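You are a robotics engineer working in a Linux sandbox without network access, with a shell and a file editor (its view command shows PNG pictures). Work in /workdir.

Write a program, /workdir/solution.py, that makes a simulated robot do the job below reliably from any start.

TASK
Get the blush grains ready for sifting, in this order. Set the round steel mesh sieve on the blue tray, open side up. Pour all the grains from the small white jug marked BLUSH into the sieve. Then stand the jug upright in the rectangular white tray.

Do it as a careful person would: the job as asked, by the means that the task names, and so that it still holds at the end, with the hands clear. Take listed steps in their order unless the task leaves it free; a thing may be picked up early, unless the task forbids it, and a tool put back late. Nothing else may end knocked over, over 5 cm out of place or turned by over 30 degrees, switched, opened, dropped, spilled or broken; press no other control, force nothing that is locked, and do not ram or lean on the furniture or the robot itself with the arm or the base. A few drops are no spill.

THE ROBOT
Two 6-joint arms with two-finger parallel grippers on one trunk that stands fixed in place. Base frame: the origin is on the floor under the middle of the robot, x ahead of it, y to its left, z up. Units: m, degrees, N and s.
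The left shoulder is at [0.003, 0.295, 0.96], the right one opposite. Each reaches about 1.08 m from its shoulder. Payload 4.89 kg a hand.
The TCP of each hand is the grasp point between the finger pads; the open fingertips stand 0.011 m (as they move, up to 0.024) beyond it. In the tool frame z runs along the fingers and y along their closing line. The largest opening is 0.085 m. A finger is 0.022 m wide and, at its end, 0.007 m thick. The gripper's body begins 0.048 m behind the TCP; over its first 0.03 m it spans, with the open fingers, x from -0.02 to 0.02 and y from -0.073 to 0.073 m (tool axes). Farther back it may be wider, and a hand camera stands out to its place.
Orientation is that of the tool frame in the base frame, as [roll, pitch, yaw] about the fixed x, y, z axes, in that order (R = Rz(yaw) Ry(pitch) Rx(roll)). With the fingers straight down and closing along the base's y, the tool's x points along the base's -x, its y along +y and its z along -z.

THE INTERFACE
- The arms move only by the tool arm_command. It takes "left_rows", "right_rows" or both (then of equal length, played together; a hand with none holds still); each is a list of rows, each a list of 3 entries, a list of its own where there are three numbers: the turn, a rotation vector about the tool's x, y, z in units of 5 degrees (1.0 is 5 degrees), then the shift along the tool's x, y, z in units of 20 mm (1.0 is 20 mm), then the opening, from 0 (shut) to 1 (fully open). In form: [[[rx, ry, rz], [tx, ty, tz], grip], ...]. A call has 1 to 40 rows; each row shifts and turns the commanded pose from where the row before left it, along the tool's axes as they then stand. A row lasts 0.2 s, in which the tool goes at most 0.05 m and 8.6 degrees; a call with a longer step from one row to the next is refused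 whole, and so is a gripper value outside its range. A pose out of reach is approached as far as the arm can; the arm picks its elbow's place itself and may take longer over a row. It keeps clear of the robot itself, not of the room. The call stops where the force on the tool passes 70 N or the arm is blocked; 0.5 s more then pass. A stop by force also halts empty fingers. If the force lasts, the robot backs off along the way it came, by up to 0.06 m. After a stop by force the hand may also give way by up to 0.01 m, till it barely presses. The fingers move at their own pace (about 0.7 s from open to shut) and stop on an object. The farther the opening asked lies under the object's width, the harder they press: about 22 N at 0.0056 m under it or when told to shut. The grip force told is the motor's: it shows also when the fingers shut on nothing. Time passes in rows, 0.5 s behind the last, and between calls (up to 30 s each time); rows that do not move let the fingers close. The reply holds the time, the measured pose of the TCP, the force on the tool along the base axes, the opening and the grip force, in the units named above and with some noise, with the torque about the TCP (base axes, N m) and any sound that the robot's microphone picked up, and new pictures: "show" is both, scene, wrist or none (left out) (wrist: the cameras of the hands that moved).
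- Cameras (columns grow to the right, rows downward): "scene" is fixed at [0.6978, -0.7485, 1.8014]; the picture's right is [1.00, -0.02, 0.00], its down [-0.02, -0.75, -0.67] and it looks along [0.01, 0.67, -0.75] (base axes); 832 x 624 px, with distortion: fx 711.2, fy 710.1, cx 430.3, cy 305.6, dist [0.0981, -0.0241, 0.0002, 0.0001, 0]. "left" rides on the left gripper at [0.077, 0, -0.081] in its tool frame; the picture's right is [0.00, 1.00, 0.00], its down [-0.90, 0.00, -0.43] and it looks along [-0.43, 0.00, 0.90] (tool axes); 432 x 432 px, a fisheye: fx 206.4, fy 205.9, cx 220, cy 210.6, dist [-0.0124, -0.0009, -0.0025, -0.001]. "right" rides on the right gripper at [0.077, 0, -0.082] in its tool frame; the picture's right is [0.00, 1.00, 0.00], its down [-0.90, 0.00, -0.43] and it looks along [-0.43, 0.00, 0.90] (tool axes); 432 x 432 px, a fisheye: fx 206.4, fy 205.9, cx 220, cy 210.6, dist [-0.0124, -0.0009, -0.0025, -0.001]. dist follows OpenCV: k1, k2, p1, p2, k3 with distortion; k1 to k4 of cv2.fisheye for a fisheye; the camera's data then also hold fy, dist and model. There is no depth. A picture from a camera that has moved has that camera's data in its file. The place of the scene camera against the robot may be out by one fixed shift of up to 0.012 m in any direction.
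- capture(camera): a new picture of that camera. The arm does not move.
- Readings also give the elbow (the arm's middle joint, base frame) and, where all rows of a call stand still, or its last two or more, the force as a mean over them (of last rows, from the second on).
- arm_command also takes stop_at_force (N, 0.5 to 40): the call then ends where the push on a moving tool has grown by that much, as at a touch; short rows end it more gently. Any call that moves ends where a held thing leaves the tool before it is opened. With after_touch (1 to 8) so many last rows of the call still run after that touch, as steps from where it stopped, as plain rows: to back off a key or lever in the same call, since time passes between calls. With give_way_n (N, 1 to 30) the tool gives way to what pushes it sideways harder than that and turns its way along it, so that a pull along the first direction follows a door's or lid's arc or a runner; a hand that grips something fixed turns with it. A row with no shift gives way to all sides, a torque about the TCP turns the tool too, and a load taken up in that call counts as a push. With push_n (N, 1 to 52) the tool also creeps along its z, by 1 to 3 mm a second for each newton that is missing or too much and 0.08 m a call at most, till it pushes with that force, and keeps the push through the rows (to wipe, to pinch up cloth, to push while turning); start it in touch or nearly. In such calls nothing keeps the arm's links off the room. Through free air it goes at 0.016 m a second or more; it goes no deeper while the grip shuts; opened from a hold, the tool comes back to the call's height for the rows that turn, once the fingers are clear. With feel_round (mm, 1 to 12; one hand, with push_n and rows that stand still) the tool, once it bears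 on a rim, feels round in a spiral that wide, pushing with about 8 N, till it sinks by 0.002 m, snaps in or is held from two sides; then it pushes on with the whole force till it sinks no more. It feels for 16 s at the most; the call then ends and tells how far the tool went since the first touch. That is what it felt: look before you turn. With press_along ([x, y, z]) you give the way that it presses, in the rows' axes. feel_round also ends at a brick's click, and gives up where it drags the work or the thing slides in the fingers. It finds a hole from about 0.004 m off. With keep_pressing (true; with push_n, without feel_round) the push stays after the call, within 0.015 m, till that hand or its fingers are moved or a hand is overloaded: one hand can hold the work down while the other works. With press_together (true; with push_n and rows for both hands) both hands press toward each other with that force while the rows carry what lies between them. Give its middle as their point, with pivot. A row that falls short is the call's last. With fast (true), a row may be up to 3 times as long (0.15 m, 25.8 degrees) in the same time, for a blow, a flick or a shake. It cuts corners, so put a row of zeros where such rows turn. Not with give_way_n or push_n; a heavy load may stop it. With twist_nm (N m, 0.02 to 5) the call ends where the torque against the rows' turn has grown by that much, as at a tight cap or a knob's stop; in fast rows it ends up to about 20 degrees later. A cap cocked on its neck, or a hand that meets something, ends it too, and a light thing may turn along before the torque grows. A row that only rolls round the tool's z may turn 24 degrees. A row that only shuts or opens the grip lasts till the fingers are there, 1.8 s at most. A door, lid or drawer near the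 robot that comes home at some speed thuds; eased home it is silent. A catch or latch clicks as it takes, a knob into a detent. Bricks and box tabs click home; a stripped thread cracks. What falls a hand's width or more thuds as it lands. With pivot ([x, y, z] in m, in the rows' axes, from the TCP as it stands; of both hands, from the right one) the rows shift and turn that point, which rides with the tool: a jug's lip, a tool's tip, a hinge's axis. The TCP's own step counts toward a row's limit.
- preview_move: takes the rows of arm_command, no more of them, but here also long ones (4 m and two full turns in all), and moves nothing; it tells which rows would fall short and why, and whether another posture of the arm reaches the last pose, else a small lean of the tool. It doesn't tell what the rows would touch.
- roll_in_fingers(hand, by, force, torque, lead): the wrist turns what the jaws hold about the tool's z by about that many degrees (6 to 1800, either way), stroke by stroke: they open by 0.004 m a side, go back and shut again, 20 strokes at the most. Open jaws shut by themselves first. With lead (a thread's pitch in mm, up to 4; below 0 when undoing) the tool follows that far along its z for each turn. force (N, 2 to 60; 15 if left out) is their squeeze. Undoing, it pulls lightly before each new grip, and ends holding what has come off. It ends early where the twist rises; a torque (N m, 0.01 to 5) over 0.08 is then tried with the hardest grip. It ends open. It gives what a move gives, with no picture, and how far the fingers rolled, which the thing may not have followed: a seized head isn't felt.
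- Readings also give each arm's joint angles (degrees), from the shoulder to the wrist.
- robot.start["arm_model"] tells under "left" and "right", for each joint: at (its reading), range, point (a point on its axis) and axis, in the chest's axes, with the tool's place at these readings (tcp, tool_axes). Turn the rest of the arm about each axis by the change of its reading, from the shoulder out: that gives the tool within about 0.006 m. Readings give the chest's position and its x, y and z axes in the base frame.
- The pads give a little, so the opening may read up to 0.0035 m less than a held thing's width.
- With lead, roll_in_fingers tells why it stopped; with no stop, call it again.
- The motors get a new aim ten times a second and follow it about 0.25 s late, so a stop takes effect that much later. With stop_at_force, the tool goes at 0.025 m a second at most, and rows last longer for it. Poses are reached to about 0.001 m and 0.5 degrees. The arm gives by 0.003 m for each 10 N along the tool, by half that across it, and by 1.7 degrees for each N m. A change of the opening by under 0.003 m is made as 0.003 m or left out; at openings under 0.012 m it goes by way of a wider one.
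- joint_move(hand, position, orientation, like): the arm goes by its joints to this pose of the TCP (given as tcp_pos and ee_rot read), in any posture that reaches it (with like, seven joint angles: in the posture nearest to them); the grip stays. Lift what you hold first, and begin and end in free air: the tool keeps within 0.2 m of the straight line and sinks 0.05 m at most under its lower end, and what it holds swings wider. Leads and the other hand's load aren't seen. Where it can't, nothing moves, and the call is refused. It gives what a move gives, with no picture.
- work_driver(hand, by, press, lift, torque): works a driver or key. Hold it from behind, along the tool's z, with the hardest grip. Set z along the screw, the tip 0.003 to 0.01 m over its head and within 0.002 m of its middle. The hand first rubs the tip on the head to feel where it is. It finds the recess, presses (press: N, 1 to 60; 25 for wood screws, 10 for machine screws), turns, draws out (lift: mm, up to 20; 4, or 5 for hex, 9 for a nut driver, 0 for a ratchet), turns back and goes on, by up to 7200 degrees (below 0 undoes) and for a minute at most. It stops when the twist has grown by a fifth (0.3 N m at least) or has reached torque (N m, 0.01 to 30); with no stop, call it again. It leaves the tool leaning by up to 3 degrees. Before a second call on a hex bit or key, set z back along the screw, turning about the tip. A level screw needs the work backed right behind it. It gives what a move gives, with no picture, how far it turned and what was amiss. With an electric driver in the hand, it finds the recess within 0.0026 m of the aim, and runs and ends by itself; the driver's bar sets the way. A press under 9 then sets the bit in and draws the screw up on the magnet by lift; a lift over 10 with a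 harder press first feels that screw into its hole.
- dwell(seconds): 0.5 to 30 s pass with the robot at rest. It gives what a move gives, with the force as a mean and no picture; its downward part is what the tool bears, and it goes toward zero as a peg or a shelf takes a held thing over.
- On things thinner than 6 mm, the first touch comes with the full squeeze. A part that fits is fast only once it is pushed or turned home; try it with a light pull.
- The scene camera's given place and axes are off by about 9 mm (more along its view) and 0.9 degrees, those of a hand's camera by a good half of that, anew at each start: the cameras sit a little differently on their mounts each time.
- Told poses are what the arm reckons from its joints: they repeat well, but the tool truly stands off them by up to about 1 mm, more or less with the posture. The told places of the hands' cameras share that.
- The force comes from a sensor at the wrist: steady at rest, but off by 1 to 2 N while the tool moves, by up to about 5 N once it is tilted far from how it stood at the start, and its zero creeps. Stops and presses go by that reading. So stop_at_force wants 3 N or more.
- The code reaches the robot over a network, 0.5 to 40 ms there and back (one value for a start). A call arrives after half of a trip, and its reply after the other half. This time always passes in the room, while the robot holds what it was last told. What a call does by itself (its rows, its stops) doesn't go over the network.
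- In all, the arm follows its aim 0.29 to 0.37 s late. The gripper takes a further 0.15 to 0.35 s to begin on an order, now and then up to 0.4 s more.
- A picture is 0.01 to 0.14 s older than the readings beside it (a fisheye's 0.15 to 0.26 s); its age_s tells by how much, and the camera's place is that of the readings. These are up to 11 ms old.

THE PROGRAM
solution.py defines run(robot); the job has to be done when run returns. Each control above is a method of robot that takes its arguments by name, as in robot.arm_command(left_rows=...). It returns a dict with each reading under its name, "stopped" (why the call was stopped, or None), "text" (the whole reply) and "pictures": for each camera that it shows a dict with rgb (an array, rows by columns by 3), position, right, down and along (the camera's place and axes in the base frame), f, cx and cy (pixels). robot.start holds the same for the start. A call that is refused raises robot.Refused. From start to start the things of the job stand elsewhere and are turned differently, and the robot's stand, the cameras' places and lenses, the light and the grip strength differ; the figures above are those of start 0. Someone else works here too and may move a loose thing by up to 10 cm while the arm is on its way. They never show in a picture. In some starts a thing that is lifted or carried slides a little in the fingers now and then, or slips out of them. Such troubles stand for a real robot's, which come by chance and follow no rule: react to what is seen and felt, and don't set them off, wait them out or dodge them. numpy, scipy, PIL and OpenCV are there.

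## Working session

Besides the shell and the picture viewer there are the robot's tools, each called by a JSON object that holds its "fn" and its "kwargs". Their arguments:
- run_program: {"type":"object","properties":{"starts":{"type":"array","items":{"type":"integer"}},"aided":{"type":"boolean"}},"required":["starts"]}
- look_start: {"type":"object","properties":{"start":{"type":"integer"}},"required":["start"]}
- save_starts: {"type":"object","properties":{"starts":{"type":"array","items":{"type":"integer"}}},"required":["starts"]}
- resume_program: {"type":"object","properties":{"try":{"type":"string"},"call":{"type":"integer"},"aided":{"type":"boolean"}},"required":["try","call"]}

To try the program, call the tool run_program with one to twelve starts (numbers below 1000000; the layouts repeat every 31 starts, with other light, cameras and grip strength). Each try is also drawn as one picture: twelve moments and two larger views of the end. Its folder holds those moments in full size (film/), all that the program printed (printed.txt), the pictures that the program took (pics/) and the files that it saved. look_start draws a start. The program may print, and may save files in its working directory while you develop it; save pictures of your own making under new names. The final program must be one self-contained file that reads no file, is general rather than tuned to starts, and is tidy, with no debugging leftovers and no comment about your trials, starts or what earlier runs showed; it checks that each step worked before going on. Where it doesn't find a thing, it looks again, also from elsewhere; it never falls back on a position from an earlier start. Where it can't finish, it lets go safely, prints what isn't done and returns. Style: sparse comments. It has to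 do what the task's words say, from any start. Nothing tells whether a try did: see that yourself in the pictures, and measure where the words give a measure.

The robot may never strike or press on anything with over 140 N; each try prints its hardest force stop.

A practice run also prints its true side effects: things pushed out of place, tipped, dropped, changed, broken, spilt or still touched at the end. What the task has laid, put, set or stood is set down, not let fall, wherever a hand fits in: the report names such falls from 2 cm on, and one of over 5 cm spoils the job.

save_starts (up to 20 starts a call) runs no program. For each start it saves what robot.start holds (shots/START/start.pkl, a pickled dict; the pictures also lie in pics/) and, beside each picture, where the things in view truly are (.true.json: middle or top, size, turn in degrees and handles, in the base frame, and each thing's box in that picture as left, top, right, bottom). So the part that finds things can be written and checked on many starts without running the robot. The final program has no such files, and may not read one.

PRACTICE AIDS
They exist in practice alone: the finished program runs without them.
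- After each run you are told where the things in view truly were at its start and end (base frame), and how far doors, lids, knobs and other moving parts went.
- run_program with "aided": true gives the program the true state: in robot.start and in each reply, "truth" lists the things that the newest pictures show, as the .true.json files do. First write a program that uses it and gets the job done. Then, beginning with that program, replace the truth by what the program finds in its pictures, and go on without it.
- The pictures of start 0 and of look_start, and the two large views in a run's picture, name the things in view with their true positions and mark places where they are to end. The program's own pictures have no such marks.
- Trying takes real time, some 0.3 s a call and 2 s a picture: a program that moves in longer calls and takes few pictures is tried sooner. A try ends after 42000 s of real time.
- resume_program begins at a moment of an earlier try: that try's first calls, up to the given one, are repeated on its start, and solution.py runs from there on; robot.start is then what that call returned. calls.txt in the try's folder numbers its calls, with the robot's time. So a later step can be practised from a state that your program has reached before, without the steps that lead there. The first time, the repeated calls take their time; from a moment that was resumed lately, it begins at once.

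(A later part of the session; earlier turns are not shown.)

{"fn": "run_program", "kwargs": {"starts": [1036,1037,1038,1039,1040,1041,1042,1043,1044,1045,1046,1047]}}

```text
start 1036: the program ran to its end; ended at 158 s after 59 calls; force stops 0; side effects: none; picture: runs/027_start1036/film.png
truly, at the start (base frame, m): test sieve middle [0.69, -0.206, 0.905], turned 165.0 degrees; catch tray middle [0.597, 0.095, 0.905], turned 95.0 degrees; blush jug middle [0.627, 0.318, 0.92], turned -84.0 degrees; tray middle [0.891, 0.165, 0.9], turned 117.0 degrees
truly, at the end (base frame, m): test sieve middle [0.596, 0.096, 0.955], turned 164.0 degrees; catch tray middle [0.597, 0.095, 0.905], turned 95.0 degrees; blush jug middle [0.89, 0.165, 0.924], turned -18.0 degrees; tray middle [0.891, 0.165, 0.9], turned 117.0 degrees; beaker middle [0.559, 0.52, 0.925], turned -171.0 degrees; bench brush middle [0.75, -0.45, 0.919], turned -175.0 degrees; weighing dish middle [0.62, 0.71, 0.89], turned -180.0 degrees
truly, parts that move: stirrer plate stir dial turns from 0 (shut) to 180 (open) degrees: 0 at the start, 0 to 0 on the way, 0 at the end; stirrer plate heat dial turns from 270 (shut) to 0 (open) degrees: 270 at the start, 270 to 270 on the way, 270 at the end
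Done.

start 1037: the program ran to its end; ended at 167 s after 59 calls; force stops 0; side effects: none; picture: runs/027_start1037/film.png
truly, at the start (base frame, m): test sieve middle [0.779, -0.306, 0.905], turned 87.0 degrees; catch tray middle [0.655, -0.049, 0.905], turned -73.0 degrees; blush jug middle [0.667, 0.185, 0.92], turned -94.0 degrees; tray middle [0.969, 0.225, 0.9], turned -94.0 degrees
truly, at the end (base frame, m): test sieve middle [0.652, -0.049, 0.955], turned 84.0 degrees; catch tray middle [0.655, -0.049, 0.905], turned -73.0 degrees; blush jug middle [0.968, 0.227, 0.924], turned -32.0 degrees; tray middle [0.969, 0.225, 0.9], turned -94.0 degrees; beaker middle [0.69, 0.409, 0.925], turned -172.0 degrees; weighing dish middle [0.67, 0.66, 0.89], turned 180.0 degrees
truly, parts that move: stirrer plate stir dial turns from 0 (shut) to 180 (open) degrees: 0 at the start, 0 to 0 on the way, 0 at the end; stirrer plate heat dial turns from 270 (shut) to 0 (open) degrees: 270 at the start, 270 to 270 on the way, 270 at the end
Done.

start 1038: the program ran to its end; ended at 162 s after 64 calls; force stops 0; side effects: none; picture: runs/027_start1038/film.png
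truly, at the start (base frame, m): test sieve middle [0.664, -0.326, 0.905], turned 75.0 degrees; catch tray middle [0.78, -0.035, 0.905], turned -100.0 degrees; blush jug middle [0.67, 0.284, 0.92], turned 17.0 degrees; tray middle [1.042, 0.083, 0.9], turned -171.0 degrees
truly, at the end (base frame, m): test sieve middle [0.779, -0.036, 0.955], turned 80.0 degrees; catch tray middle [0.78, -0.035, 0.905], turned -100.0 degrees; blush jug middle [1.036, 0.084, 0.924], turned -23.0 degrees; tray middle [1.042, 0.083, 0.9], turned -171.0 degrees; weighing dish middle [0.62, 0.66, 0.89], turned 180.0 degrees; bench brush middle [0.749, -0.5, 0.919], turned -175.0 degrees
truly, parts that move: stirrer plate stir dial turns from 0 (shut) to 180 (open) degrees: 0 at the start, 0 to 0 on the way, 0 at the end; stirrer plate heat dial turns from 270 (shut) to 0 (open) degrees: 270 at the start, 270 to 270 on the way, 270 at the end; lab balance side door slides from 0 (shut) to 108 (open) mm: 0 at the start, 0 to 0 on the way, 0 at the end
Done.

start 1039: the program ran to its end; ended at 597 s after 164 calls; force stops 0; side effects: blush jug tipped; spilled 12 ml or g; blush jug was dropped, not set down; something was spilt; picture: runs/027_start1039/film.png
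truly, at the start (base frame, m): test sieve middle [0.575, -0.303, 0.905], turned -2.0 degrees; catch tray middle [0.652, -0.056, 0.905], turned 30.0 degrees; blush jug middle [0.544, 0.13, 0.92], turned 0.0 degrees; tray middle [1.081, 0.199, 0.9], turned 5.0 degrees; bench brush middle [0.75, -0.55, 0.919], turned -175.0 degrees
truly, at the end (base frame, m): test sieve middle [0.65, -0.057, 0.955], turned -4.0 degrees; catch tray middle [0.652, -0.056, 0.905], turned 30.0 degrees; blush jug middle [0.412, -0.081, 0.024], turned -108.0 degrees; tray middle [1.081, 0.199, 0.9], turned 5.0 degrees; weighing dish middle [0.62, 0.61, 0.89], turned -180.0 degrees; bench brush middle [0.75, -0.55, 0.919], turned -175.0 degrees
truly, parts that move: stirrer plate stir dial turns from 0 (shut) to 180 (open) degrees: 0 at the start, 0 to 0 on the way, 0 at the end; stirrer plate heat dial turns from 270 (shut) to 0 (open) degrees: 270 at the start, 270 to 270 on the way, 270 at the end; lab balance side door slides from 0 (shut) to 108 (open) mm: 0 at the start, 0 to 0 on the way, 0 at the end; lab balance tare button slides from 0 (shut) to 2 (open) mm: -0 at the start, -0 to -0 on the way, -0 at the end
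Trouble: the right arm stopped in row 7 (right hand): the held thing left the tool; the commanded pose is now the measured one
Trouble: the left arm stopped in row 11 (left hand): the held thing left the tool; the commanded pose is now the measured one
Trouble: the jug isn't seen
Trouble: the jug isn't seen
Trouble: the jug isn't seen
Trouble: the jug isn't seen
Trouble: the jug isn't seen
Trouble: the jug isn't seen
Not done: the jug isn't poured out; no grains were seen in the sieve; the jug doesn't stand in the white tray

start 1040: the program ran to its end; ended at 488 s after 169 calls; force stops 0; side effects: none; picture: runs/027_start1040/film.png
truly, at the start (base frame, m): test sieve middle [0.699, -0.237, 0.905], turned 89.0 degrees; catch tray middle [0.601, -0.009, 0.905], turned 12.0 degrees; blush jug middle [0.584, 0.342, 0.92], turned 45.0 degrees; tray middle [1.017, 0.09, 0.9], turned -38.0 degrees
truly, at the end (base frame, m): test sieve middle [0.601, -0.009, 0.955], turned 92.0 degrees; catch tray middle [0.601, -0.009, 0.905], turned 12.0 degrees; blush jug middle [1.011, 0.092, 0.924], turned -24.0 degrees; tray middle [1.017, 0.09, 0.9], turned -38.0 degrees; beaker middle [0.64, 0.472, 0.925], turned -171.0 degrees; weighing dish middle [0.62, 0.61, 0.89], turned -180.0 degrees; bench brush middle [0.75, -0.55, 0.919], turned -175.0 degrees
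truly, parts that move: stirrer plate stir dial turns from 0 (shut) to 180 (open) degrees: 0 at the start, 0 to 0 on the way, 0 at the end; stirrer plate heat dial turns from 270 (shut) to 0 (open) degrees: 270 at the start, 270 to 270 on the way, 270 at the end; lab balance side door slides from 0 (shut) to 108 (open) mm: 0 at the start, 0 to 0 on the way, 0 at the end; lab balance tare button slides from 0 (shut) to 2 (open) mm: -0 at the start, -0 to -0 on the way, -0 at the end
Trouble: the left arm stopped in row 9 (left hand): the held thing left the tool; the commanded pose is now the measured one
Trouble: OpenCV(4.12.0) /io/opencv/modules/imgproc/src/imgwarp.cpp:1703: error: (-215:Assertion failed) !_map1.empty() in function 'remap'

Trouble: the left arm stopped in row 11 (left hand): the held thing left the tool; the commanded pose is now the measured one
Trouble: OpenCV(4.12.0) /io/opencv/modules/imgproc/src/imgwarp.cpp:1703: error: (-215:Assertion failed) !_map1.empty() in function 'remap'

Done.

start 1041: the program ran to its end; ended at 252 s after 88 calls; force stops 0; side effects: none; picture: runs/027_start1041/film.png
truly, at the start (base frame, m): test sieve middle [0.643, -0.178, 0.905], turned -59.0 degrees; catch tray middle [0.648, 0.098, 0.905], turned 87.0 degrees; blush jug middle [0.646, 0.424, 0.92], turned 168.0 degrees; tray middle [0.998, 0.083, 0.9], turned -133.0 degrees
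truly, at the end (base frame, m): test sieve middle [0.645, 0.097, 0.955], turned -51.0 degrees; catch tray middle [0.648, 0.098, 0.905], turned 87.0 degrees; blush jug middle [0.988, 0.084, 0.924], turned 0.0 degrees; tray middle [0.998, 0.083, 0.9], turned -133.0 degrees; beaker middle [0.554, 0.52, 0.925], turned -172.0 degrees; bench brush middle [0.749, -0.45, 0.919], turned -175.0 degrees
truly, parts that move: stirrer plate stir dial turns from 0 (shut) to 180 (open) degrees: 0 at the start, 0 to 0 on the way, 0 at the end; stirrer plate heat dial turns from 270 (shut) to 0 (open) degrees: 270 at the start, 270 to 270 on the way, 270 at the end
Trouble: the jug has slid far in the fingers
Done.

start 1042: the program ran to its end; ended at 160 s after 60 calls; force stops 0; side effects: none; picture: runs/027_start1042/film.png
truly, at the start (base frame, m): test sieve middle [0.592, -0.123, 0.905], turned 83.0 degrees; catch tray middle [0.836, -0.052, 0.905], turned 5.0 degrees; blush jug middle [0.679, 0.278, 0.92], turned -121.0 degrees; tray middle [0.954, 0.295, 0.9], turned -81.0 degrees; beaker middle [0.559, 0.52, 0.925], turned -171.0 degrees
truly, at the end (base frame, m): test sieve middle [0.836, -0.053, 0.955], turned 78.0 degrees; catch tray middle [0.836, -0.052, 0.905], turned 5.0 degrees; blush jug middle [0.954, 0.296, 0.924], turned -17.0 degrees; tray middle [0.954, 0.295, 0.9], turned -81.0 degrees; beaker middle [0.559, 0.52, 0.925], turned -171.0 degrees; bench brush middle [0.75, -0.45, 0.919], turned -175.0 degrees; weighing dish middle [0.62, 0.71, 0.89], turned -180.0 degrees
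truly, parts that move: stirrer plate stir dial turns from 0 (shut) to 180 (open) degrees: 0 at the start, 0 to 0 on the way, 0 at the end; stirrer plate heat dial turns from 270 (shut) to 0 (open) degrees: 270 at the start, 270 to 270 on the way, 270 at the end
Done.

start 1043: the program ran to its end; ended at 164 s after 59 calls; force stops 0; side effects: none; picture: runs/027_start1043/film.png
truly, at the start (base frame, m): test sieve middle [0.801, -0.274, 0.905], turned -75.0 degrees; catch tray middle [0.736, -0.025, 0.905], turned 92.0 degrees; blush jug middle [0.623, 0.242, 0.92], turned 51.0 degrees; tray middle [0.944, 0.219, 0.9], turned 14.0 degrees
truly, at the end (base frame, m): test sieve middle [0.731, -0.025, 0.955], turned -67.0 degrees; catch tray middle [0.736, -0.025, 0.905], turned 92.0 degrees; blush jug middle [0.941, 0.219, 0.924], turned -17.0 degrees; tray middle [0.944, 0.219, 0.9], turned 14.0 degrees; weighing dish middle [0.62, 0.66, 0.89], turned -180.0 degrees; bench brush middle [0.75, -0.5, 0.919], turned -175.0 degrees
truly, parts that move: stirrer plate stir dial turns from 0 (shut) to 180 (open) degrees: 0 at the start, 0 to 0 on the way, 0 at the end; stirrer plate heat dial turns from 270 (shut) to 0 (open) degrees: 270 at the start, 270 to 270 on the way, 270 at the end; lab balance side door slides from 0 (shut) to 108 (open) mm: 0 at the start, 0 to 0 on the way, 0 at the end
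Done.

start 1044: the program ran to its end; ended at 245 s after 82 calls; force stops 0; side effects: none; picture: runs/027_start1044/film.png
truly, at the start (base frame, m): test sieve middle [0.694, -0.274, 0.905], turned 166.0 degrees; catch tray middle [0.816, 0.068, 0.905], turned 86.0 degrees; blush jug middle [0.582, 0.188, 0.92], turned 48.0 degrees; tray middle [1.042, 0.279, 0.9], turned -175.0 degrees
truly, at the end (base frame, m): test sieve middle [0.817, 0.068, 0.955], turned 175.0 degrees; catch tray middle [0.816, 0.068, 0.905], turned 86.0 degrees; blush jug middle [1.042, 0.277, 0.924], turned -13.0 degrees; tray middle [1.042, 0.279, 0.9], turned -175.0 degrees; beaker middle [0.64, 0.451, 0.925], turned -172.0 degrees; bench brush middle [0.749, -0.45, 0.919], turned -175.0 degrees; weighing dish middle [0.62, 0.71, 0.89], turned 180.0 degrees
truly, parts that move: stirrer plate stir dial turns from 0 (shut) to 180 (open) degrees: 0 at the start, 0 to 0 on the way, 0 at the end; stirrer plate heat dial turns from 270 (shut) to 0 (open) degrees: 270 at the start, 270 to 270 on the way, 270 at the end
Trouble: the fingers missed the sieve
Done.

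start 1045: the program ran to its end; ended at 159 s after 59 calls; force stops 0; side effects: none; picture: runs/027_start1045/film.png
truly, at the start (base frame, m): test sieve middle [0.681, -0.24, 0.905], turned 80.0 degrees; catch tray middle [0.698, 0.034, 0.905], turned 19.0 degrees; blush jug middle [0.625, 0.328, 0.92], turned 169.0 degrees; tray middle [0.995, 0.22, 0.9], turned 15.0 degrees
truly, at the end (base frame, m): test sieve middle [0.699, 0.033, 0.955], turned 85.0 degrees; catch tray middle [0.698, 0.034, 0.905], turned 19.0 degrees; blush jug middle [0.994, 0.222, 0.924], turned -16.0 degrees; tray middle [0.995, 0.22, 0.9], turned 15.0 degrees; beaker middle [0.541, 0.52, 0.925], turned -171.0 degrees; bench brush middle [0.75, -0.45, 0.919], turned -175.0 degrees; weighing dish middle [0.62, 0.71, 0.89], turned -180.0 degrees
truly, parts that move: stirrer plate stir dial turns from 0 (shut) to 180 (open) degrees: 0 at the start, 0 to 0 on the way, 0 at the end; stirrer plate heat dial turns from 270 (shut) to 0 (open) degrees: 270 at the start, 270 to 270 on the way, 270 at the end
Done.

start 1046: the program ran to its end; ended at 167 s after 60 calls; force stops 0; side effects: none; picture: runs/027_start1046/film.png
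truly, at the start (base frame, m): test sieve middle [0.816, -0.363, 0.905], turned 7.0 degrees; catch tray middle [0.637, -0.084, 0.905], turned 83.0 degrees; blush jug middle [0.657, 0.281, 0.92], turned 171.0 degrees; tray middle [0.972, 0.051, 0.9], turned -126.0 degrees; beaker middle [0.578, 0.42, 0.925], turned -171.0 degrees
truly, at the end (base frame, m): test sieve middle [0.639, -0.082, 0.955], turned 11.0 degrees; catch tray middle [0.637, -0.084, 0.905], turned 83.0 degrees; blush jug middle [0.972, 0.052, 0.924], turned -2.0 degrees; tray middle [0.972, 0.051, 0.9], turned -126.0 degrees; beaker middle [0.578, 0.42, 0.925], turned -171.0 degrees; weighing dish middle [0.62, 0.61, 0.89], turned -180.0 degrees; bench brush middle [0.75, -0.55, 0.919], turned -175.0 degrees
truly, parts that move: stirrer plate stir dial turns from 0 (shut) to 180 (open) degrees: 0 at the start, 0 to 0 on the way, 0 at the end; stirrer plate heat dial turns from 270 (shut) to 0 (open) degrees: 270 at the start, 270 to 270 on the way, 270 at the end; lab balance side door slides from 0 (shut) to 108 (open) mm: 0 at the start, 0 to 0 on the way, 0 at the end; lab balance tare button slides from 0 (shut) to 2 (open) mm: -0 at the start, -0 to -0 on the way, -0 at the end
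Done.

start 1047: the program ran to its end; ended at 234 s after 82 calls; force stops 0; side effects: none; picture: runs/027_start1047/film.png
truly, at the start (base frame, m): test sieve middle [0.6, -0.308, 0.905], turned -175.0 degrees; catch tray middle [0.619, -0.013, 0.905], turned 31.0 degrees; blush jug middle [0.591, 0.264, 0.92], turned 75.0 degrees; tray middle [0.994, 0.148, 0.9], turned -177.0 degrees; bench brush middle [0.749, -0.5, 0.919], turned -175.0 degrees; beaker middle [0.64, 0.418, 0.925], turned -172.0 degrees
truly, at the end (base frame, m): test sieve middle [0.619, -0.013, 0.955], turned 176.0 degrees; catch tray middle [0.619, -0.013, 0.905], turned 31.0 degrees; blush jug middle [0.995, 0.148, 0.924], turned -23.0 degrees; tray middle [0.994, 0.148, 0.9], turned -177.0 degrees; beaker middle [0.64, 0.418, 0.925], turned -172.0 degrees; weighing dish middle [0.62, 0.66, 0.89], turned 180.0 degrees; bench brush middle [0.749, -0.5, 0.919], turned -175.0 degrees
truly, parts that move: stirrer plate stir dial turns from 0 (shut) to 180 (open) degrees: 0 at the start, 0 to 0 on the way, 0 at the end; stirrer plate heat dial turns from 270 (shut) to 0 (open) degrees: 270 at the start, 270 to 270 on the way, 270 at the end; lab balance side door slides from 0 (shut) to 108 (open) mm: 0 at the start, 0 to 0 on the way, 0 at the end
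Trouble: the right arm stopped in row 7 (right hand): the held thing left the tool; the commanded pose is now the measured one
Done.
```

View /workdir/runs/027_start1039/film.png

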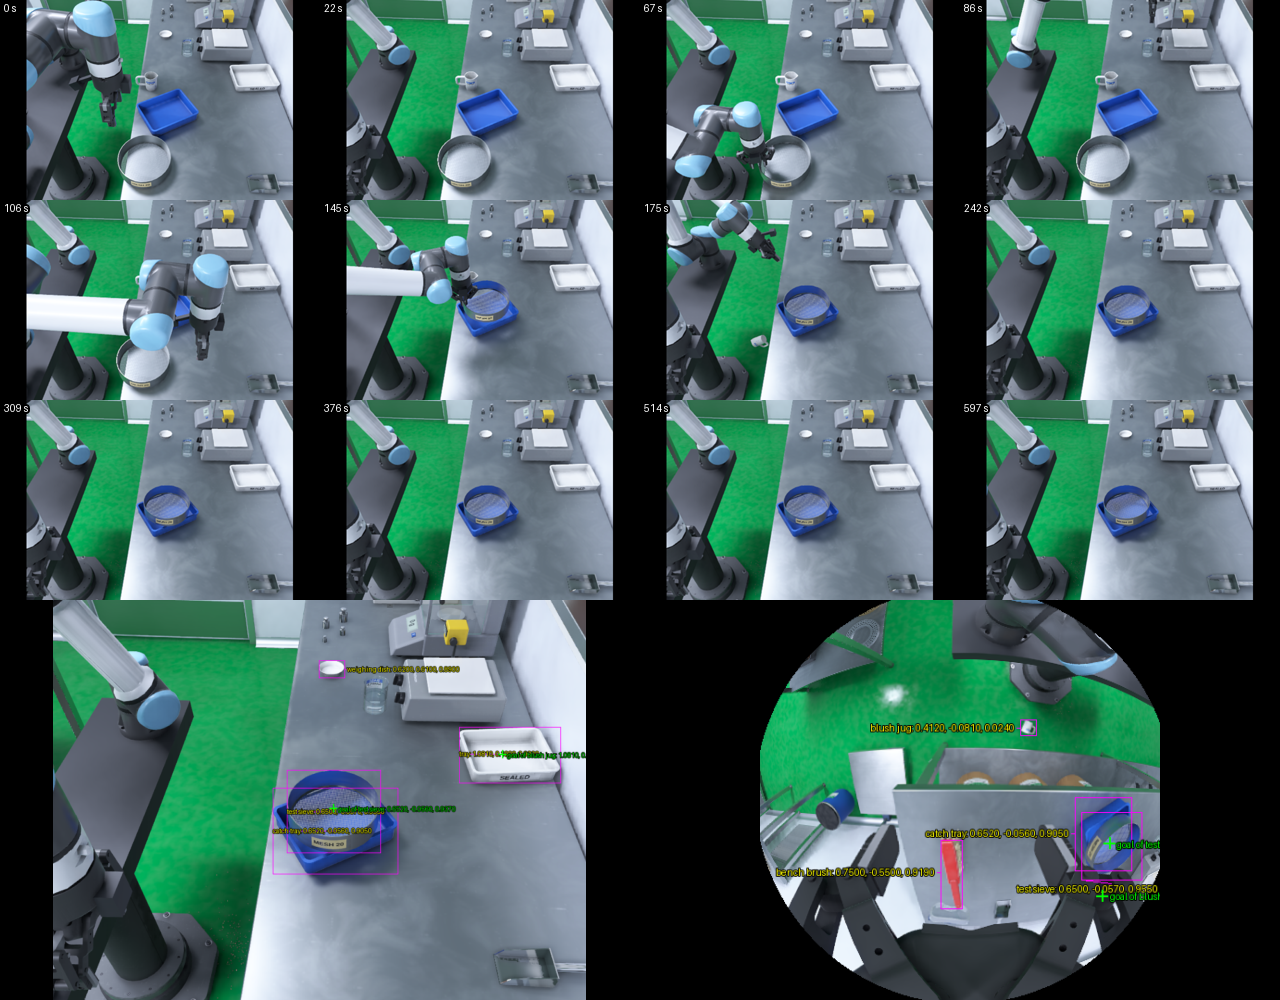

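View /workdir/runs/027_start1040/film.png

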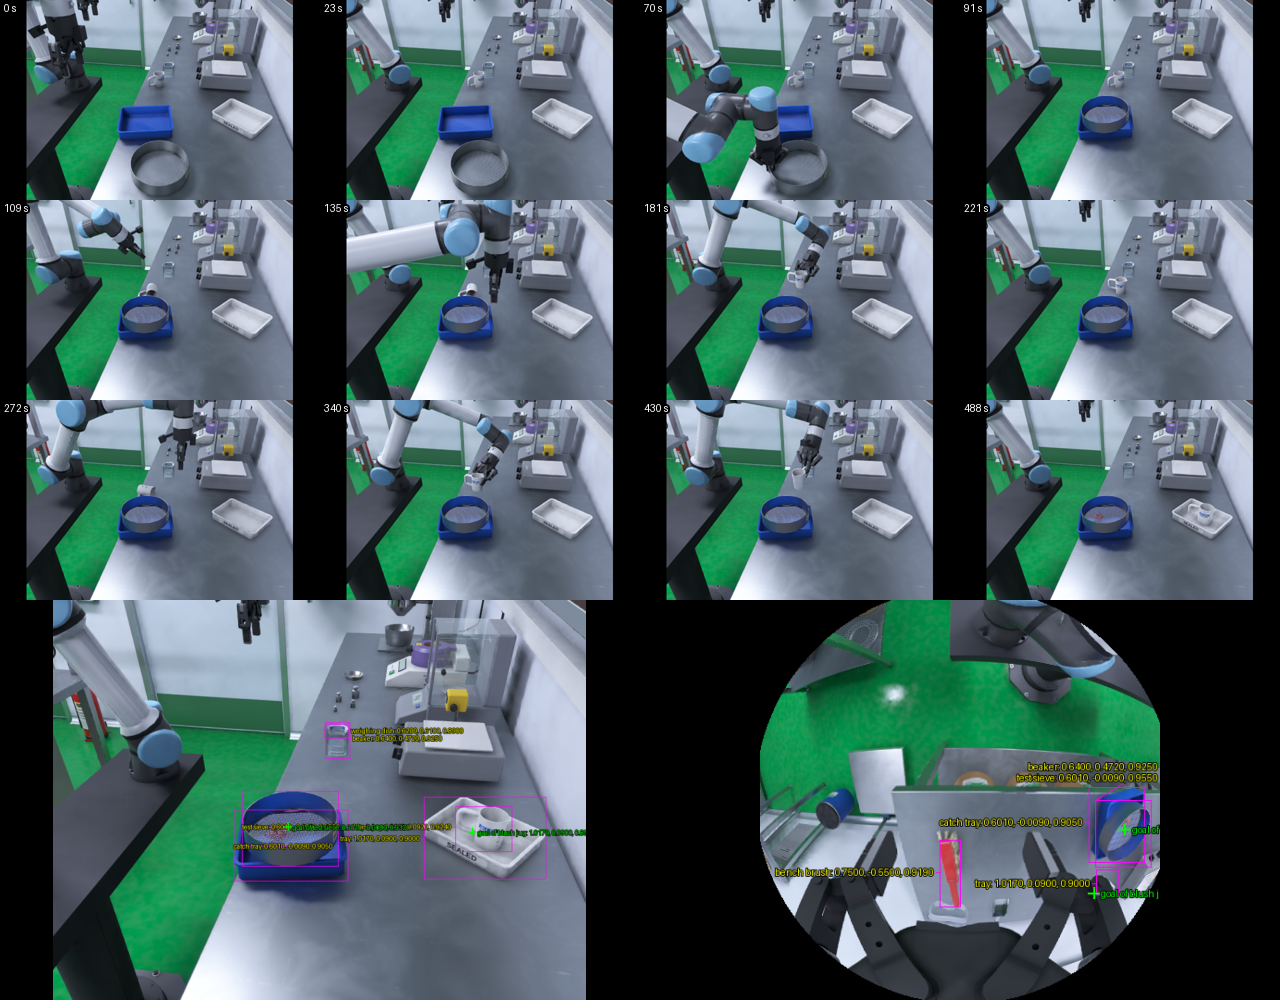

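```bash
cd /workdir && sed -n 1,480p solution.py
```

```text
"""Set the sieve on the blue tray, pour the jug's grains into it, stand the jug in the white tray."""
import collections
import copy
import itertools

import cv2
import numpy as np
from scipy import ndimage
from scipy.spatial.transform import Rotation, Slerp

UP = np.array([0.0, 0.0, 1.0])
SIDES = ("left", "right")
NAMES = {"sieve": "sieve", "jug": "jug", "blue": "blue tray", "white": "white tray"}

BENCH_HEIGHT = 0.88
SIEVE_RADIUS, SIEVE_HEIGHT, SIEVE_WALL = 0.1, 0.05, 0.003
JUG_RADIUS, JUG_HEIGHT, JUG_FOOT_RADIUS = 0.03, 0.08, 0.0275
LIP = np.array([0.038, 0.0, JUG_HEIGHT])  # jug frame: origin under the axis, x toward the spout
JUG_MIDDLE = np.array([-0.0195, 0.0, 0.0])  # halfway between the spout's tip and the handle's back
HANDLE_GRIP = np.array([-0.062, 0.0, 0.062])
HANDLE_RADIUS = 0.006
TRAYS = {"blue": (0.231, 0.181, 0.05), "white": (0.212, 0.172, 0.04)}
TRAY_FLOOR, TRAY_CORNER, TRAY_LIP = 0.004, 0.016, 0.0085
CLUTTER_HEIGHT = 0.105

FULL_OPENING = 0.085
CAMERA_PLACE = np.array([0.077, 0.0, -0.081])
LOOKOUTS = ((0.66, 0.12, 0), (0.68, 0.38, 0), (0.86, 0.16, 20))  # the camera's x and |y|, and the hand's tilt
MOST_STEPS, MOST_VAIN_SURVEYS = 36, 6
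APPROACH, HOVER, MARGIN = 0.07, 0.025, 0.015
HANDLE_TILTS = (40, 35, 45, 30, 50)
FIRST_TIPS, POUR_ANGLES = (10, 30, 45, 60, 75), (125, 135, 145)

Grasp = collections.namedtuple("Grasp", "thing opening narrowest widest margin lift")
WALL = Grasp("sieve", 0.036, 0.0012, 0.009, 0.006, 0.08)
HANDLE = Grasp("jug", 0.034, 0.008, 0.016, 0.004, 0.125)
BODY = Grasp("jug", FULL_OPENING, 0.048, 0.066, 0.002, 0.04)


class Trouble(Exception):
    """A step went wrong; the job looks again and retries."""


# ---------------------------------------------------------------- geometry

def rot(axis, degrees):
    return Rotation.from_rotvec(np.multiply.outer(np.radians(degrees), np.asarray(axis, float))).as_matrix()


def frame(R, p):
    R, p = np.asarray(R, float), np.asarray(p, float)
    T = np.zeros(np.broadcast_shapes(R.shape[:-2], p.shape[:-1]) + (4, 4))
    T[..., :3, :3], T[..., :3, 3], T[..., 3, 3] = R, p, 1.0
    return T


def apply(T, points):
    return np.asarray(points) @ np.swapaxes(T[..., :3, :3], -1, -2) + T[..., None, :3, 3]


def moved(T, shift):
    return frame(T[..., :3, :3], T[..., :3, 3] + shift)


def backed(T, distance):
    return moved(T, -distance * T[:3, 2])


def upright(x, y, z, yaw):
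    return frame(rot(UP, yaw), [x, y, z])


def lying(side):
    """The jug lying on one side and its handle, with its mouth toward x."""
    return frame(rot([0, 1, 0], 88) @ rot(UP, -109 * side), [-JUG_HEIGHT / 2, 0, JUG_FOOT_RADIUS])


def heading(degrees):
    a = np.radians(degrees)
    return np.stack([np.cos(a), np.sin(a), 0 * a], -1)


def bearing(v):
    return np.degrees(np.arctan2(v[1], v[0]))


def wrap(degrees):
    return (degrees + 180.0) % 360.0 - 180.0


def lean(T):
    return np.degrees(np.arccos(np.clip(T[2, 2], -1, 1)))


def apart(A, B):
    """Distance and angle between two poses."""
    turn = Rotation.from_matrix(A[:3, :3].T @ B[:3, :3]).magnitude()
    return np.linalg.norm(A[:3, 3] - B[:3, 3]), np.degrees(turn)


def by_cost(options):
    return [option for _, option in sorted(options, key=lambda pair: pair[0])]


def tool_axes(azimuth, tilt=0.0, camera_ahead=False):
    """Fingers down and leaning by `tilt` toward `azimuth`, closing across that direction."""
    R = rot(UP, azimuth) @ rot([0, 1, 0], 180.0 - tilt)
    return R @ rot(UP, 180.0) if camera_ahead else R


def line(*stops, n=8):
    """Poses along straight legs through the stops."""
    stops = np.array(stops)
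    return sample(stops, np.linspace(0, len(stops) - 1, n * (len(stops) - 1) + 1))


def sample(path, at):
    index = np.arange(len(path))
    at = np.clip(at, 0, index[-1])
    R = Slerp(index, Rotation.from_matrix(path[:, :3, :3]))(at).as_matrix()
    return frame(R, np.stack([np.interp(at, index, path[:, k, 3]) for k in range(3)], -1))


class Kinematics:
    """Closed-form kinematics of one arm, elbow up; the left arm is solved as a mirrored right one."""

    def __init__(self, start, side):
        model = start["arm_model"][side]
        p, axes = np.array(model["point"]), np.array(model["axis"])
        self.mirror = np.array([1.0, -1.0 if side == "left" else 1.0, 1.0])
        self.shoulder = np.array(start["chest position"]) + p[0]
        self.upper = np.linalg.norm(np.cross(p[3] - p[1], axes[1]))
        self.fore = np.linalg.norm(np.cross(p[4] - p[3], axes[1]))
        self.offset = abs((p[5] - p[0]) @ axes[1])
        self.wrist = abs((p[6] - p[5]) @ axes[5])
        self.hand = abs((np.array(model["tcp"]) - p[5]) @ axes[6])
        self.limits = np.array(model["range"])[[0, 1, 3, 4, 5, 6]] + [4.0, -4.0]
        self.limits[4] = 22.0, 158.0  # away from the wrist's singular poses

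    def solve(self, poses):
        """Joint angles, spare reach, and the points elbow, forearm's end, wrist 1 and wrist 2."""
        m = self.mirror
        x, z = poses[:, :3, 0] * m, poses[:, :3, 2] * m
        w2 = (poses[:, :3, 3] - self.shoulder) * m - self.hand * z
        flat = np.maximum(np.hypot(w2[:, 0], w2[:, 1]), self.offset + 1e-6)
        q1 = np.arctan2(w2[:, 1], w2[:, 0]) - np.arcsin(self.offset / flat)
        h = heading(np.degrees(q1))
        n = np.cross(UP, h)
        q5 = np.arccos(np.clip((z * n).sum(1), -1, 1))
        e = np.cross(z, n) / np.maximum(np.sin(q5), 1e-9)[:, None]
        q6 = np.arctan2((np.cross(x, e) * z).sum(1), -(e * x).sum(1))
        w1 = w2 - self.wrist * e
        out, up = (w1 * h).sum(1), w1[:, 2]
        span = np.hypot(out, up)
        q3 = np.arccos(np.clip((span ** 2 - self.upper ** 2 - self.fore ** 2) / (2 * self.upper * self.fore), -1, 1))
        q2 = np.arctan2(out, up) - np.arctan2(self.fore * np.sin(q3), self.upper + self.fore * np.cos(q3))
        q4 = q2 + q3 + np.pi / 2 - np.arctan2((e * h).sum(1), e[:, 2])
        q = np.degrees(np.stack([q1, q2, q3, q4, q5, q6], -1))
        q[:, 3] = 100 + wrap(q[:, 3] - 100)
        elbow = self.upper * (np.sin(q2)[:, None] * h + np.cos(q2)[:, None] * UP)
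        points = np.stack([elbow, w1 - self.offset * n, w1, w2], 1) * m + self.shoulder
        return q, self.upper + self.fore - span, points

    def poses(self, q):
        h = heading(q[:, 0])
        n = np.cross(UP, h)
        _, q2, q3, q4, q5, q6 = np.radians(q).T[:, :, None]

        def link(a):
            return np.sin(a) * h + np.cos(a) * UP

        e = link(q2 + q3 - q4 + np.pi / 2)
        z = np.sin(q5) * np.cross(n, e) + np.cos(q5) * n
        x = -np.cos(q6) * e - np.sin(q6) * np.cross(z, e)
        p = self.upper * link(q2) + self.fore * link(q2 + q3) + self.offset * n + self.wrist * e + self.hand * z
        x, z = x * self.mirror, z * self.mirror
        return frame(np.stack([x, np.cross(z, x), z], -1), p * self.mirror + self.shoulder)


# ---------------------------------------------------------------- pictures

def read(image, uv):
    uv = np.asarray(uv, np.float32)
    return cv2.remap(image, uv[..., 0], uv[..., 1], cv2.INTER_LINEAR)


def disc(radius):
    return cv2.getStructuringElement(cv2.MORPH_ELLIPSE, (2 * radius + 1,) * 2)


def edge_quality(gx, gy, nx, ny):
    """How clear an edge with this normal is (0 to 1), its strength, and the rise in brightness across it."""
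    across, along = gx * nx + gy * ny, gx * ny - gy * nx
    power = (across ** 2).mean(2)
    strength = np.sqrt(power)
    quality = strength / (strength + 0.015) * (power / (power + (along ** 2).mean(2) + 1e-5)) ** 3
    return quality, strength, across.sum(2)


class View:
    """A hand camera's picture, with its edges and the part that the hand doesn't hide."""

    def __init__(self, picture, tool, opening, mount=np.eye(4)):
        self.lens = [picture[k] for k in ("f", "fy", "cx", "cy", "dist")]
        axes = Rotation.from_matrix(np.array([picture[k] for k in ("right", "down", "along")]).T).as_matrix()
        self.camera = frame(axes, picture["position"]) @ mount
        self.eye, self.tool = self.camera[:3, 3], tool
        self.rgb = np.asarray(picture["rgb"], np.float32)
        tone = cv2.GaussianBlur(np.log(self.rgb + 30), (0, 0), 0.8)
        self.gx, self.gy = (cv2.Sobel(tone, cv2.CV_32F, *d, scale=1 / 8) for d in ((1, 0), (0, 1)))
        self.lit = np.zeros(tone.shape[:2], np.uint8)
        cv2.circle(self.lit, (round(picture["cx"]), round(picture["cy"])), round(picture["f"] * 1.015), 1, -1)
        self.lit[[0, 1, -2, -1]] = self.lit[:, [0, 1, -2, -1]] = 0
        self.open = self.lit.copy()
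        for corners in hand_boxes(opening):
            self.open &= 1 - self.shape(apply(tool, corners), 3)
        turns = heading(np.arange(12) * 15.0)
        self.field = np.array([cv2.dilate(edge_quality(self.gx, self.gy, c, s)[0] * self.open, disc(2))
                               for c, s, _ in turns.astype(np.float32)])

    def project(self, points):
        fx, fy, cx, cy, k = self.lens
        x, y, z = np.moveaxis((points - self.eye) @ self.camera[:3, :3], -1, 0)
        r = np.hypot(x, y) + 1e-12
        a = np.arctan2(r, z)
        a2 = np.minimum(a * a, 2.0)
        s = a * (1 + a2 * (k[0] + a2 * (k[1] + a2 * (k[2] + a2 * k[3])))) / r
        return np.stack([fx * x * s + cx, fy * y * s + cy], -1)

    def shape(self, points, grow=0):
        """Mask of a convex body, given by points on it."""
        points = np.asarray(points)
        pairs = (points[:, None] + points[None]).reshape(-1, 3) / 2 if len(points) < 12 else points
        hull = cv2.convexHull(np.round(self.project(pairs)).astype(np.int32))
        mask = cv2.fillConvexPoly(np.zeros_like(self.lit), hull, 1)
        return cv2.dilate(mask, disc(grow))

    def behind(self, bodies):
        """The same view without what these bodies hide."""
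        view = copy.copy(self)
        for points in bodies:
            view.open = view.open & (1 - self.shape(points, 3))
        return view

    def sees(self, points):
        return read(self.open, self.project(points)[None])[0] > 0

    def outline(self, model, pose):
        """A model's edge points that are in view: in space, in the picture, their normals and contrasts."""
        edges = model(apply(np.linalg.inv(pose), self.eye)[0])
        points = apply(pose, edges[:, :3])
        uv = self.project(points)
        along, out = (self.project(points + 1e-4 * edges[:, k:k + 3] @ pose[:3, :3].T) - uv for k in (3, 6))
        normal = along[:, ::-1] * [1, -1] / (np.linalg.norm(along, axis=1, keepdims=True) + 1e-12)
        normal *= np.where((normal * out).sum(1) < 0, -1, 1)[:, None]
        keep = self.sees(points)
        return points[keep], uv[keep], normal[keep], edges[keep, 9]

    def nearest_edges(self, uv, normal, contrast, reach):
        """Offset (pixels) to the best edge along each normal, and how good that edge is (0 to 1)."""
        offsets = np.arange(-reach - 0.5, reach + 0.6, 0.5)
        at = uv[:, None] + offsets[:, None] * normal[:, None]
        quality, strength, rise = edge_quality(read(self.gx, at), read(self.gy, at), *normal.T[:, :, None, None])
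        quality *= np.where(rise * contrast[:, None] < 0, 0.4, 1.0)
        a, b, c = strength[:, :-2], strength[:, 1:-1], strength[:, 2:]
        place = offsets[1:-1] + 0.25 * (c - a) / np.maximum(2 * b - a - c, 1e-9)
        quality = np.where((b >= a) & (b > c), quality[:, 1:-1], 0) * np.exp(-0.5 * (offsets[1:-1] / reach) ** 2)
        best = np.arange(len(uv)), quality.argmax(1)
        return np.where(quality[best] > 0, place[best], 0), quality[best]

    def match(self, model, pose):
        _, uv, normal, contrast = self.outline(model, pose)
        return self.nearest_edges(uv, normal, contrast, 1.5)[1] if len(uv) else np.zeros(0)

    def rough_match(self, point_sets, normal):
        uv = np.round(self.project(point_sets)).astype(int)
        u, v = (np.clip(uv[..., k], 0, self.field.shape[2 - k] - 1) for k in (0, 1))
        return self.field[np.round(bearing(normal.T) / 15).astype(int) % 12, v, u].sum(1)

    def colours(self, points):
        uv = self.project(points)[None]
        return read(self.rgb, uv)[0][read(self.open, uv)[0] > 0]

    def grains(self, rim):
        """The share of the area within a rim that is redder than the rest of it."""
        inside = (self.shape(rim) & self.open) > 0
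        red, green, _ = cv2.GaussianBlur(self.rgb, (0, 0), 1.0)[inside].T
        redness = (red - green) / (red + green + 20)
        return (redness > np.percentile(redness, 30) + 0.075).mean() if inside.any() else 0.0


def hand_boxes(opening):
    half = opening / 2
    ahead = 0.0135 * np.sqrt(max(1 - (half / 0.0425) ** 2.6, 0))
    boxes = [itertools.product((-0.021, 0.021), (-0.036, 0.036), (-0.085, -0.047))]
    for s in (-1, 1):
        boxes.append(itertools.product((-0.011, 0.011), (s * half, s * (half + 0.012)), (ahead - 0.03, ahead + 0.011)))
        boxes.append([(x, s * y, z) for x in (-0.02, 0.02) for y, z in (
            (half + 0.001, ahead - 0.027), (half + 0.03, ahead - 0.028), (0.5 * half + 0.06, -0.075), (0.006, -0.075))])
    return [np.array(list(box)) for box in boxes]


def nudges(about, changes):
    """Base-frame motions that shift and turn (m, radians) along the axes of the frame `about`."""
    changes = np.asarray(changes)
    return about @ frame(Rotation.from_rotvec(changes[..., 3:]).as_matrix(), changes[..., :3]) @ np.linalg.inv(about)


def fit(views, model, pose, spread, about=None, reaches=(8, 5, 3, 2, 2), least=50):
    """Pulls a model's edges onto those in the pictures. `spread` says how far it may shift along and turn about
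    the axes of `about` (m, degrees). Gives the pose and the mean quality of at `least` so many edge points."""
    about = frame(np.eye(3), pose[:3, 3]) if about is None else about
    axes, scale = about[:3, :3], np.r_[spread[:3], np.radians(spread[3:])]
    start, change = pose, np.zeros(6)
    for reach in reaches:
        pivot = apply(about, change[:3] * scale[:3])
        rows, offsets, weights = [], [], []
        for view in views:
            points, uv, normal, contrast = view.outline(model, pose)
            if len(points) < 8:
                continue
            offset, quality = view.nearest_edges(uv, normal, contrast, reach)
            slope = np.stack([((view.project(points + 1e-4 * e) - uv) * normal).sum(1) / 1e-4 for e in np.eye(3)], 1)
            rows.append(np.c_[slope @ axes, np.cross(points - pivot, slope) @ axes] * scale)
            offsets.append(offset)
            weights.append(quality ** 2)
        if not rows:
            return pose, 0.0
        A, b, trust = np.vstack(rows), np.concatenate(offsets), np.concatenate(weights) / 2
        step = np.zeros(6)
        for width in (1.0, 0.6, 0.35, 0.25):
            w = trust / (1 + ((b - A @ step) / max(width * reach, 0.6)) ** 2) ** 2
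            step = np.linalg.solve((A.T * w) @ A + np.eye(6), (A.T * w) @ b - change)
        change = change + step
        pose = nudges(about, change * scale) @ start
    qualities = np.concatenate([view.match(model, pose) for view in views])
    return pose, qualities.sum() / max(len(qualities), least)


def scan(views, model, shapes, centres, tile):
    """Coarse search: tries each shape (a pose at x = y = 0) all over each tile. The likeliest poses, best first."""
    spots = np.array([[x, y, 0] for x, y in itertools.product((np.arange(13) - 6) * tile / 13, repeat=2)])
    found = []
    for centre in centres:
        middle = centre + shapes[0][:3, 3]
        around = middle + spots * 0.2 / tile
        seen = [view.sees(around).mean() / np.linalg.norm(middle - view.eye) ** 2 for view in views]
        scores = np.zeros((len(shapes), len(spots)))
        for score, shape in zip(scores, shapes):
            count = 0
            for view in (views[k] for k in np.argsort(seen)[::-1][:2] if seen[k] > 0):
                points, _, normal, _ = (a[::3] for a in view.outline(model, moved(shape, centre)))
                score += view.rough_match(points + spots[:, None], normal)
                count += len(points)
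            score /= count + 15
        for k in np.argsort(-scores.max(1))[:1 + len(shapes) // 12]:
            found.append((-scores[k].max(), moved(shapes[k], centre + spots[scores[k].argmax()])))
    return by_cost(found)


# ---------------------------------------------------------------- edge models

# straight edges of one open finger in the tool frame: from, to (mm), and the brighter side
FINGER_EDGES = np.array([
    [[11.4, 43.7, 3.8], [11.3, 43.7, -24.4], [0, 1, 0]],
    [[-10.5, 42.6, 5.3], [-10.3, 42.5, -24.6], [0, -1, 0]],
    [[6.3, 42.8, 9.9], [-6.8, 42.7, 9.8], [0, 0, 1]],
    [[11.2, 49.3, -7.0], [11.2, 49.2, -26.1], [0, -1, 0]],
    [[17.1, 37.6, -58.6], [17.3, 28.9, -68.8], [0, 1, 0]],
    [[-11.7, 61.4, -47.0], [-12.3, 59.3, -66.2], [0, -1, 0]],
    [[12.0, 73.3, -44.3], [11.2, 72.1, -59.6], [0, 1, 0]],
    [[10.0, 13.8, -49.6], [9.9, 6.8, -49.6], [0, 0, 1]],
    [[9.9, 5.8, -50.1], [9.8, 1.5, -51.3], [0, 0, 1]]])
HANDLE_BENDS = [[x, 0, z] for x, z in ((-0.034, 0.07), (-0.058, 0.0675), (-0.0665, 0.064), (-0.07, 0.056),
                                       (-0.07, 0.03), (-0.0665, 0.0225), (-0.058, 0.02), (-0.034, 0.02))]


def edge(points, along, out, contrast=0):
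    """Edge points with their direction, their outer side, and +1 or -1 if that side is brighter or darker."""
    return np.c_[np.hstack(np.broadcast_arrays(points, along, out)), np.full(len(points), contrast)]


def circle(radius, z, count):
    out = heading(np.arange(count) * 360.0 / count)
    return radius * out + z * UP, np.cross(UP, out), out


def curve(points, count):
    """Evenly spaced points along a polyline, and its direction there."""
    points = np.asarray(points, float)
    run = np.append(0, np.cumsum(np.linalg.norm(np.diff(points, axis=0), axis=1)))
    marks = np.linspace(0, run[-1], 2 * count + 1)
    dense = np.stack([np.interp(marks, run, c) for c in points.T], -1)
    along = dense[2::2] - dense[:-2:2]
    return dense[1::2], along / np.linalg.norm(along, axis=1, keepdims=True)


def loop(points, count):
    points, along = curve(points, count)
    return points, along, np.cross(along, UP)


def through_mouth(points, eye, radius, top):
    """Whether points in an open cylinder can be seen through its mouth."""
    mouth = points + (eye - points) * ((top - points[:, 2]) / (eye[2] - points[:, 2]))[:, None]
    return (np.hypot(mouth[:, 0], mouth[:, 1]) < radius) & (eye[2] > top)


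def tray_rim(name, inset, count):
    centres = np.array([[1, 1, 0], [-1, 1, 0], [-1, -1, 0], [1, -1, 0]]) * (np.array(TRAYS[name]) / 2 - TRAY_CORNER)
    arcs = [c + (TRAY_CORNER - inset) * heading(90.0 * k + np.linspace(0, 90, 7)) for k, c in enumerate(centres)]
    return loop(np.vstack(arcs + [arcs[0][:1]]) + TRAYS[name][2] * UP, count)


def jug_rim(radius, count):
    angles = np.linspace(0, 360, 73)
    spout = (LIP[0] - JUG_RADIUS) * np.clip(1 - np.abs(wrap(angles)) / 36.0, 0, 1) ** 1.6
    return loop((radius + spout)[:, None] * heading(angles) + JUG_HEIGHT * UP, count)


SIEVE_EDGES = [edge(*circle(SIEVE_RADIUS - SIEVE_WALL, SIEVE_HEIGHT, 96), 1),
               edge(*circle(SIEVE_RADIUS, SIEVE_HEIGHT, 96)),
               edge(*circle(SIEVE_RADIUS - 0.0005, 0.0, 48)),
               edge(*circle(SIEVE_RADIUS - 0.0078, 0.0035, 48), -1)]
JUG_EDGES = [edge(*jug_rim(JUG_RADIUS + 0.0007, 48), -1), edge(*jug_rim(JUG_RADIUS - 0.0032, 48), 1),
             edge(*circle(JUG_FOOT_RADIUS - 0.001, 0.0, 36), -1)]
TRAY_EDGES = {name: np.vstack([edge(*tray_rim(name, 0.0, 110), contrast), edge(*tray_rim(name, TRAY_LIP, 60), 1)])
              for name, contrast in (("blue", 0), ("white", -1))}
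HANDLE_LINE = curve(HANDLE_BENDS, 20)


def facing(edges, eye):
    return ((eye - edges[:, :3]) * edges[:, 6:9]).sum(1)


def sieve_model(eye):
    inner, outer, foot, mesh = SIEVE_EDGES
    near = facing(outer, eye) > 0
    return np.vstack([inner[~near], outer[near], foot[facing(foot, eye) > 0.03],
                      mesh[through_mouth(mesh[:, :3], eye, SIEVE_RADIUS - 0.008, SIEVE_HEIGHT)]])


def jug_model(eye):
    outer, inner, foot = JUG_EDGES
    near, flat = facing(outer, eye) > 0, np.hypot(eye[0], eye[1])
    parts = [outer[~near], inner[near]] if eye[2] > JUG_HEIGHT + 0.01 else [outer[near]]
    parts.append(foot[(facing(foot, eye) > 0.02) & (np.abs(foot[:, 1]) > 0.009) | (eye[2] < 0)])
    slope = (JUG_RADIUS - JUG_FOOT_RADIUS) / JUG_HEIGHT
    tangent = (JUG_FOOT_RADIUS + slope * eye[2]) / max(flat, 1e-6)
    for side in (-1, 1) if tangent < 0.6 else ():
        out = heading(bearing(eye) + side * np.degrees(np.arccos(tangent)))
        parts.append(edge(*curve([(JUG_FOOT_RADIUS + slope * z) * out + z * UP for z in (0.003, 0.07)], 10), out, -1))
    middle, along = HANDLE_LINE
    sight = (eye - middle) / np.linalg.norm(eye - middle, axis=1, keepdims=True)
    across = np.cross(along, sight)
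    slant = np.linalg.norm(across, axis=1)
    across /= slant[:, None] + 1e-12
    ray = middle[:, None] + np.linspace(0.005, 0.13, 14)[:, None] * sight[:, None]
    hidden = (np.hypot(ray[..., 0], ray[..., 1]) < JUG_RADIUS + 0.001) & (np.abs(ray[..., 2] - 0.04) < 0.04)
    shown = ~hidden.any(1) & (slant > 0.3)
    parts += [edge(middle + side * HANDLE_RADIUS * across, along, side * across, -1)[shown] for side in (-1, 1)]
    return np.vstack(parts)


MODELS = {"sieve": sieve_model, "jug": jug_model,
          "blue": lambda eye: TRAY_EDGES["blue"], "white": lambda eye: TRAY_EDGES["white"]}


def find_mount(view):
    """How the camera sits against its told place, from the open fingers; and how well they match."""
    view.open = view.lit
    fingers = np.linalg.inv(view.camera) @ view.tool
    edges = np.vstack([edge(*curve(apply(fingers, e[:2] / 1000), 8), fingers[:3, :3] @ e[2], 1)
                       for e in np.vstack([FINGER_EDGES, FINGER_EDGES * [1, -1, 1]])])

    def model(eye):
        return edges

    points, _, normal, _ = view.outline(model, view.camera)
    shifts = np.array(list(itertools.product(np.linspace(-0.018, 0.018, 19), repeat=3))) @ view.camera[:3, :3].T
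```

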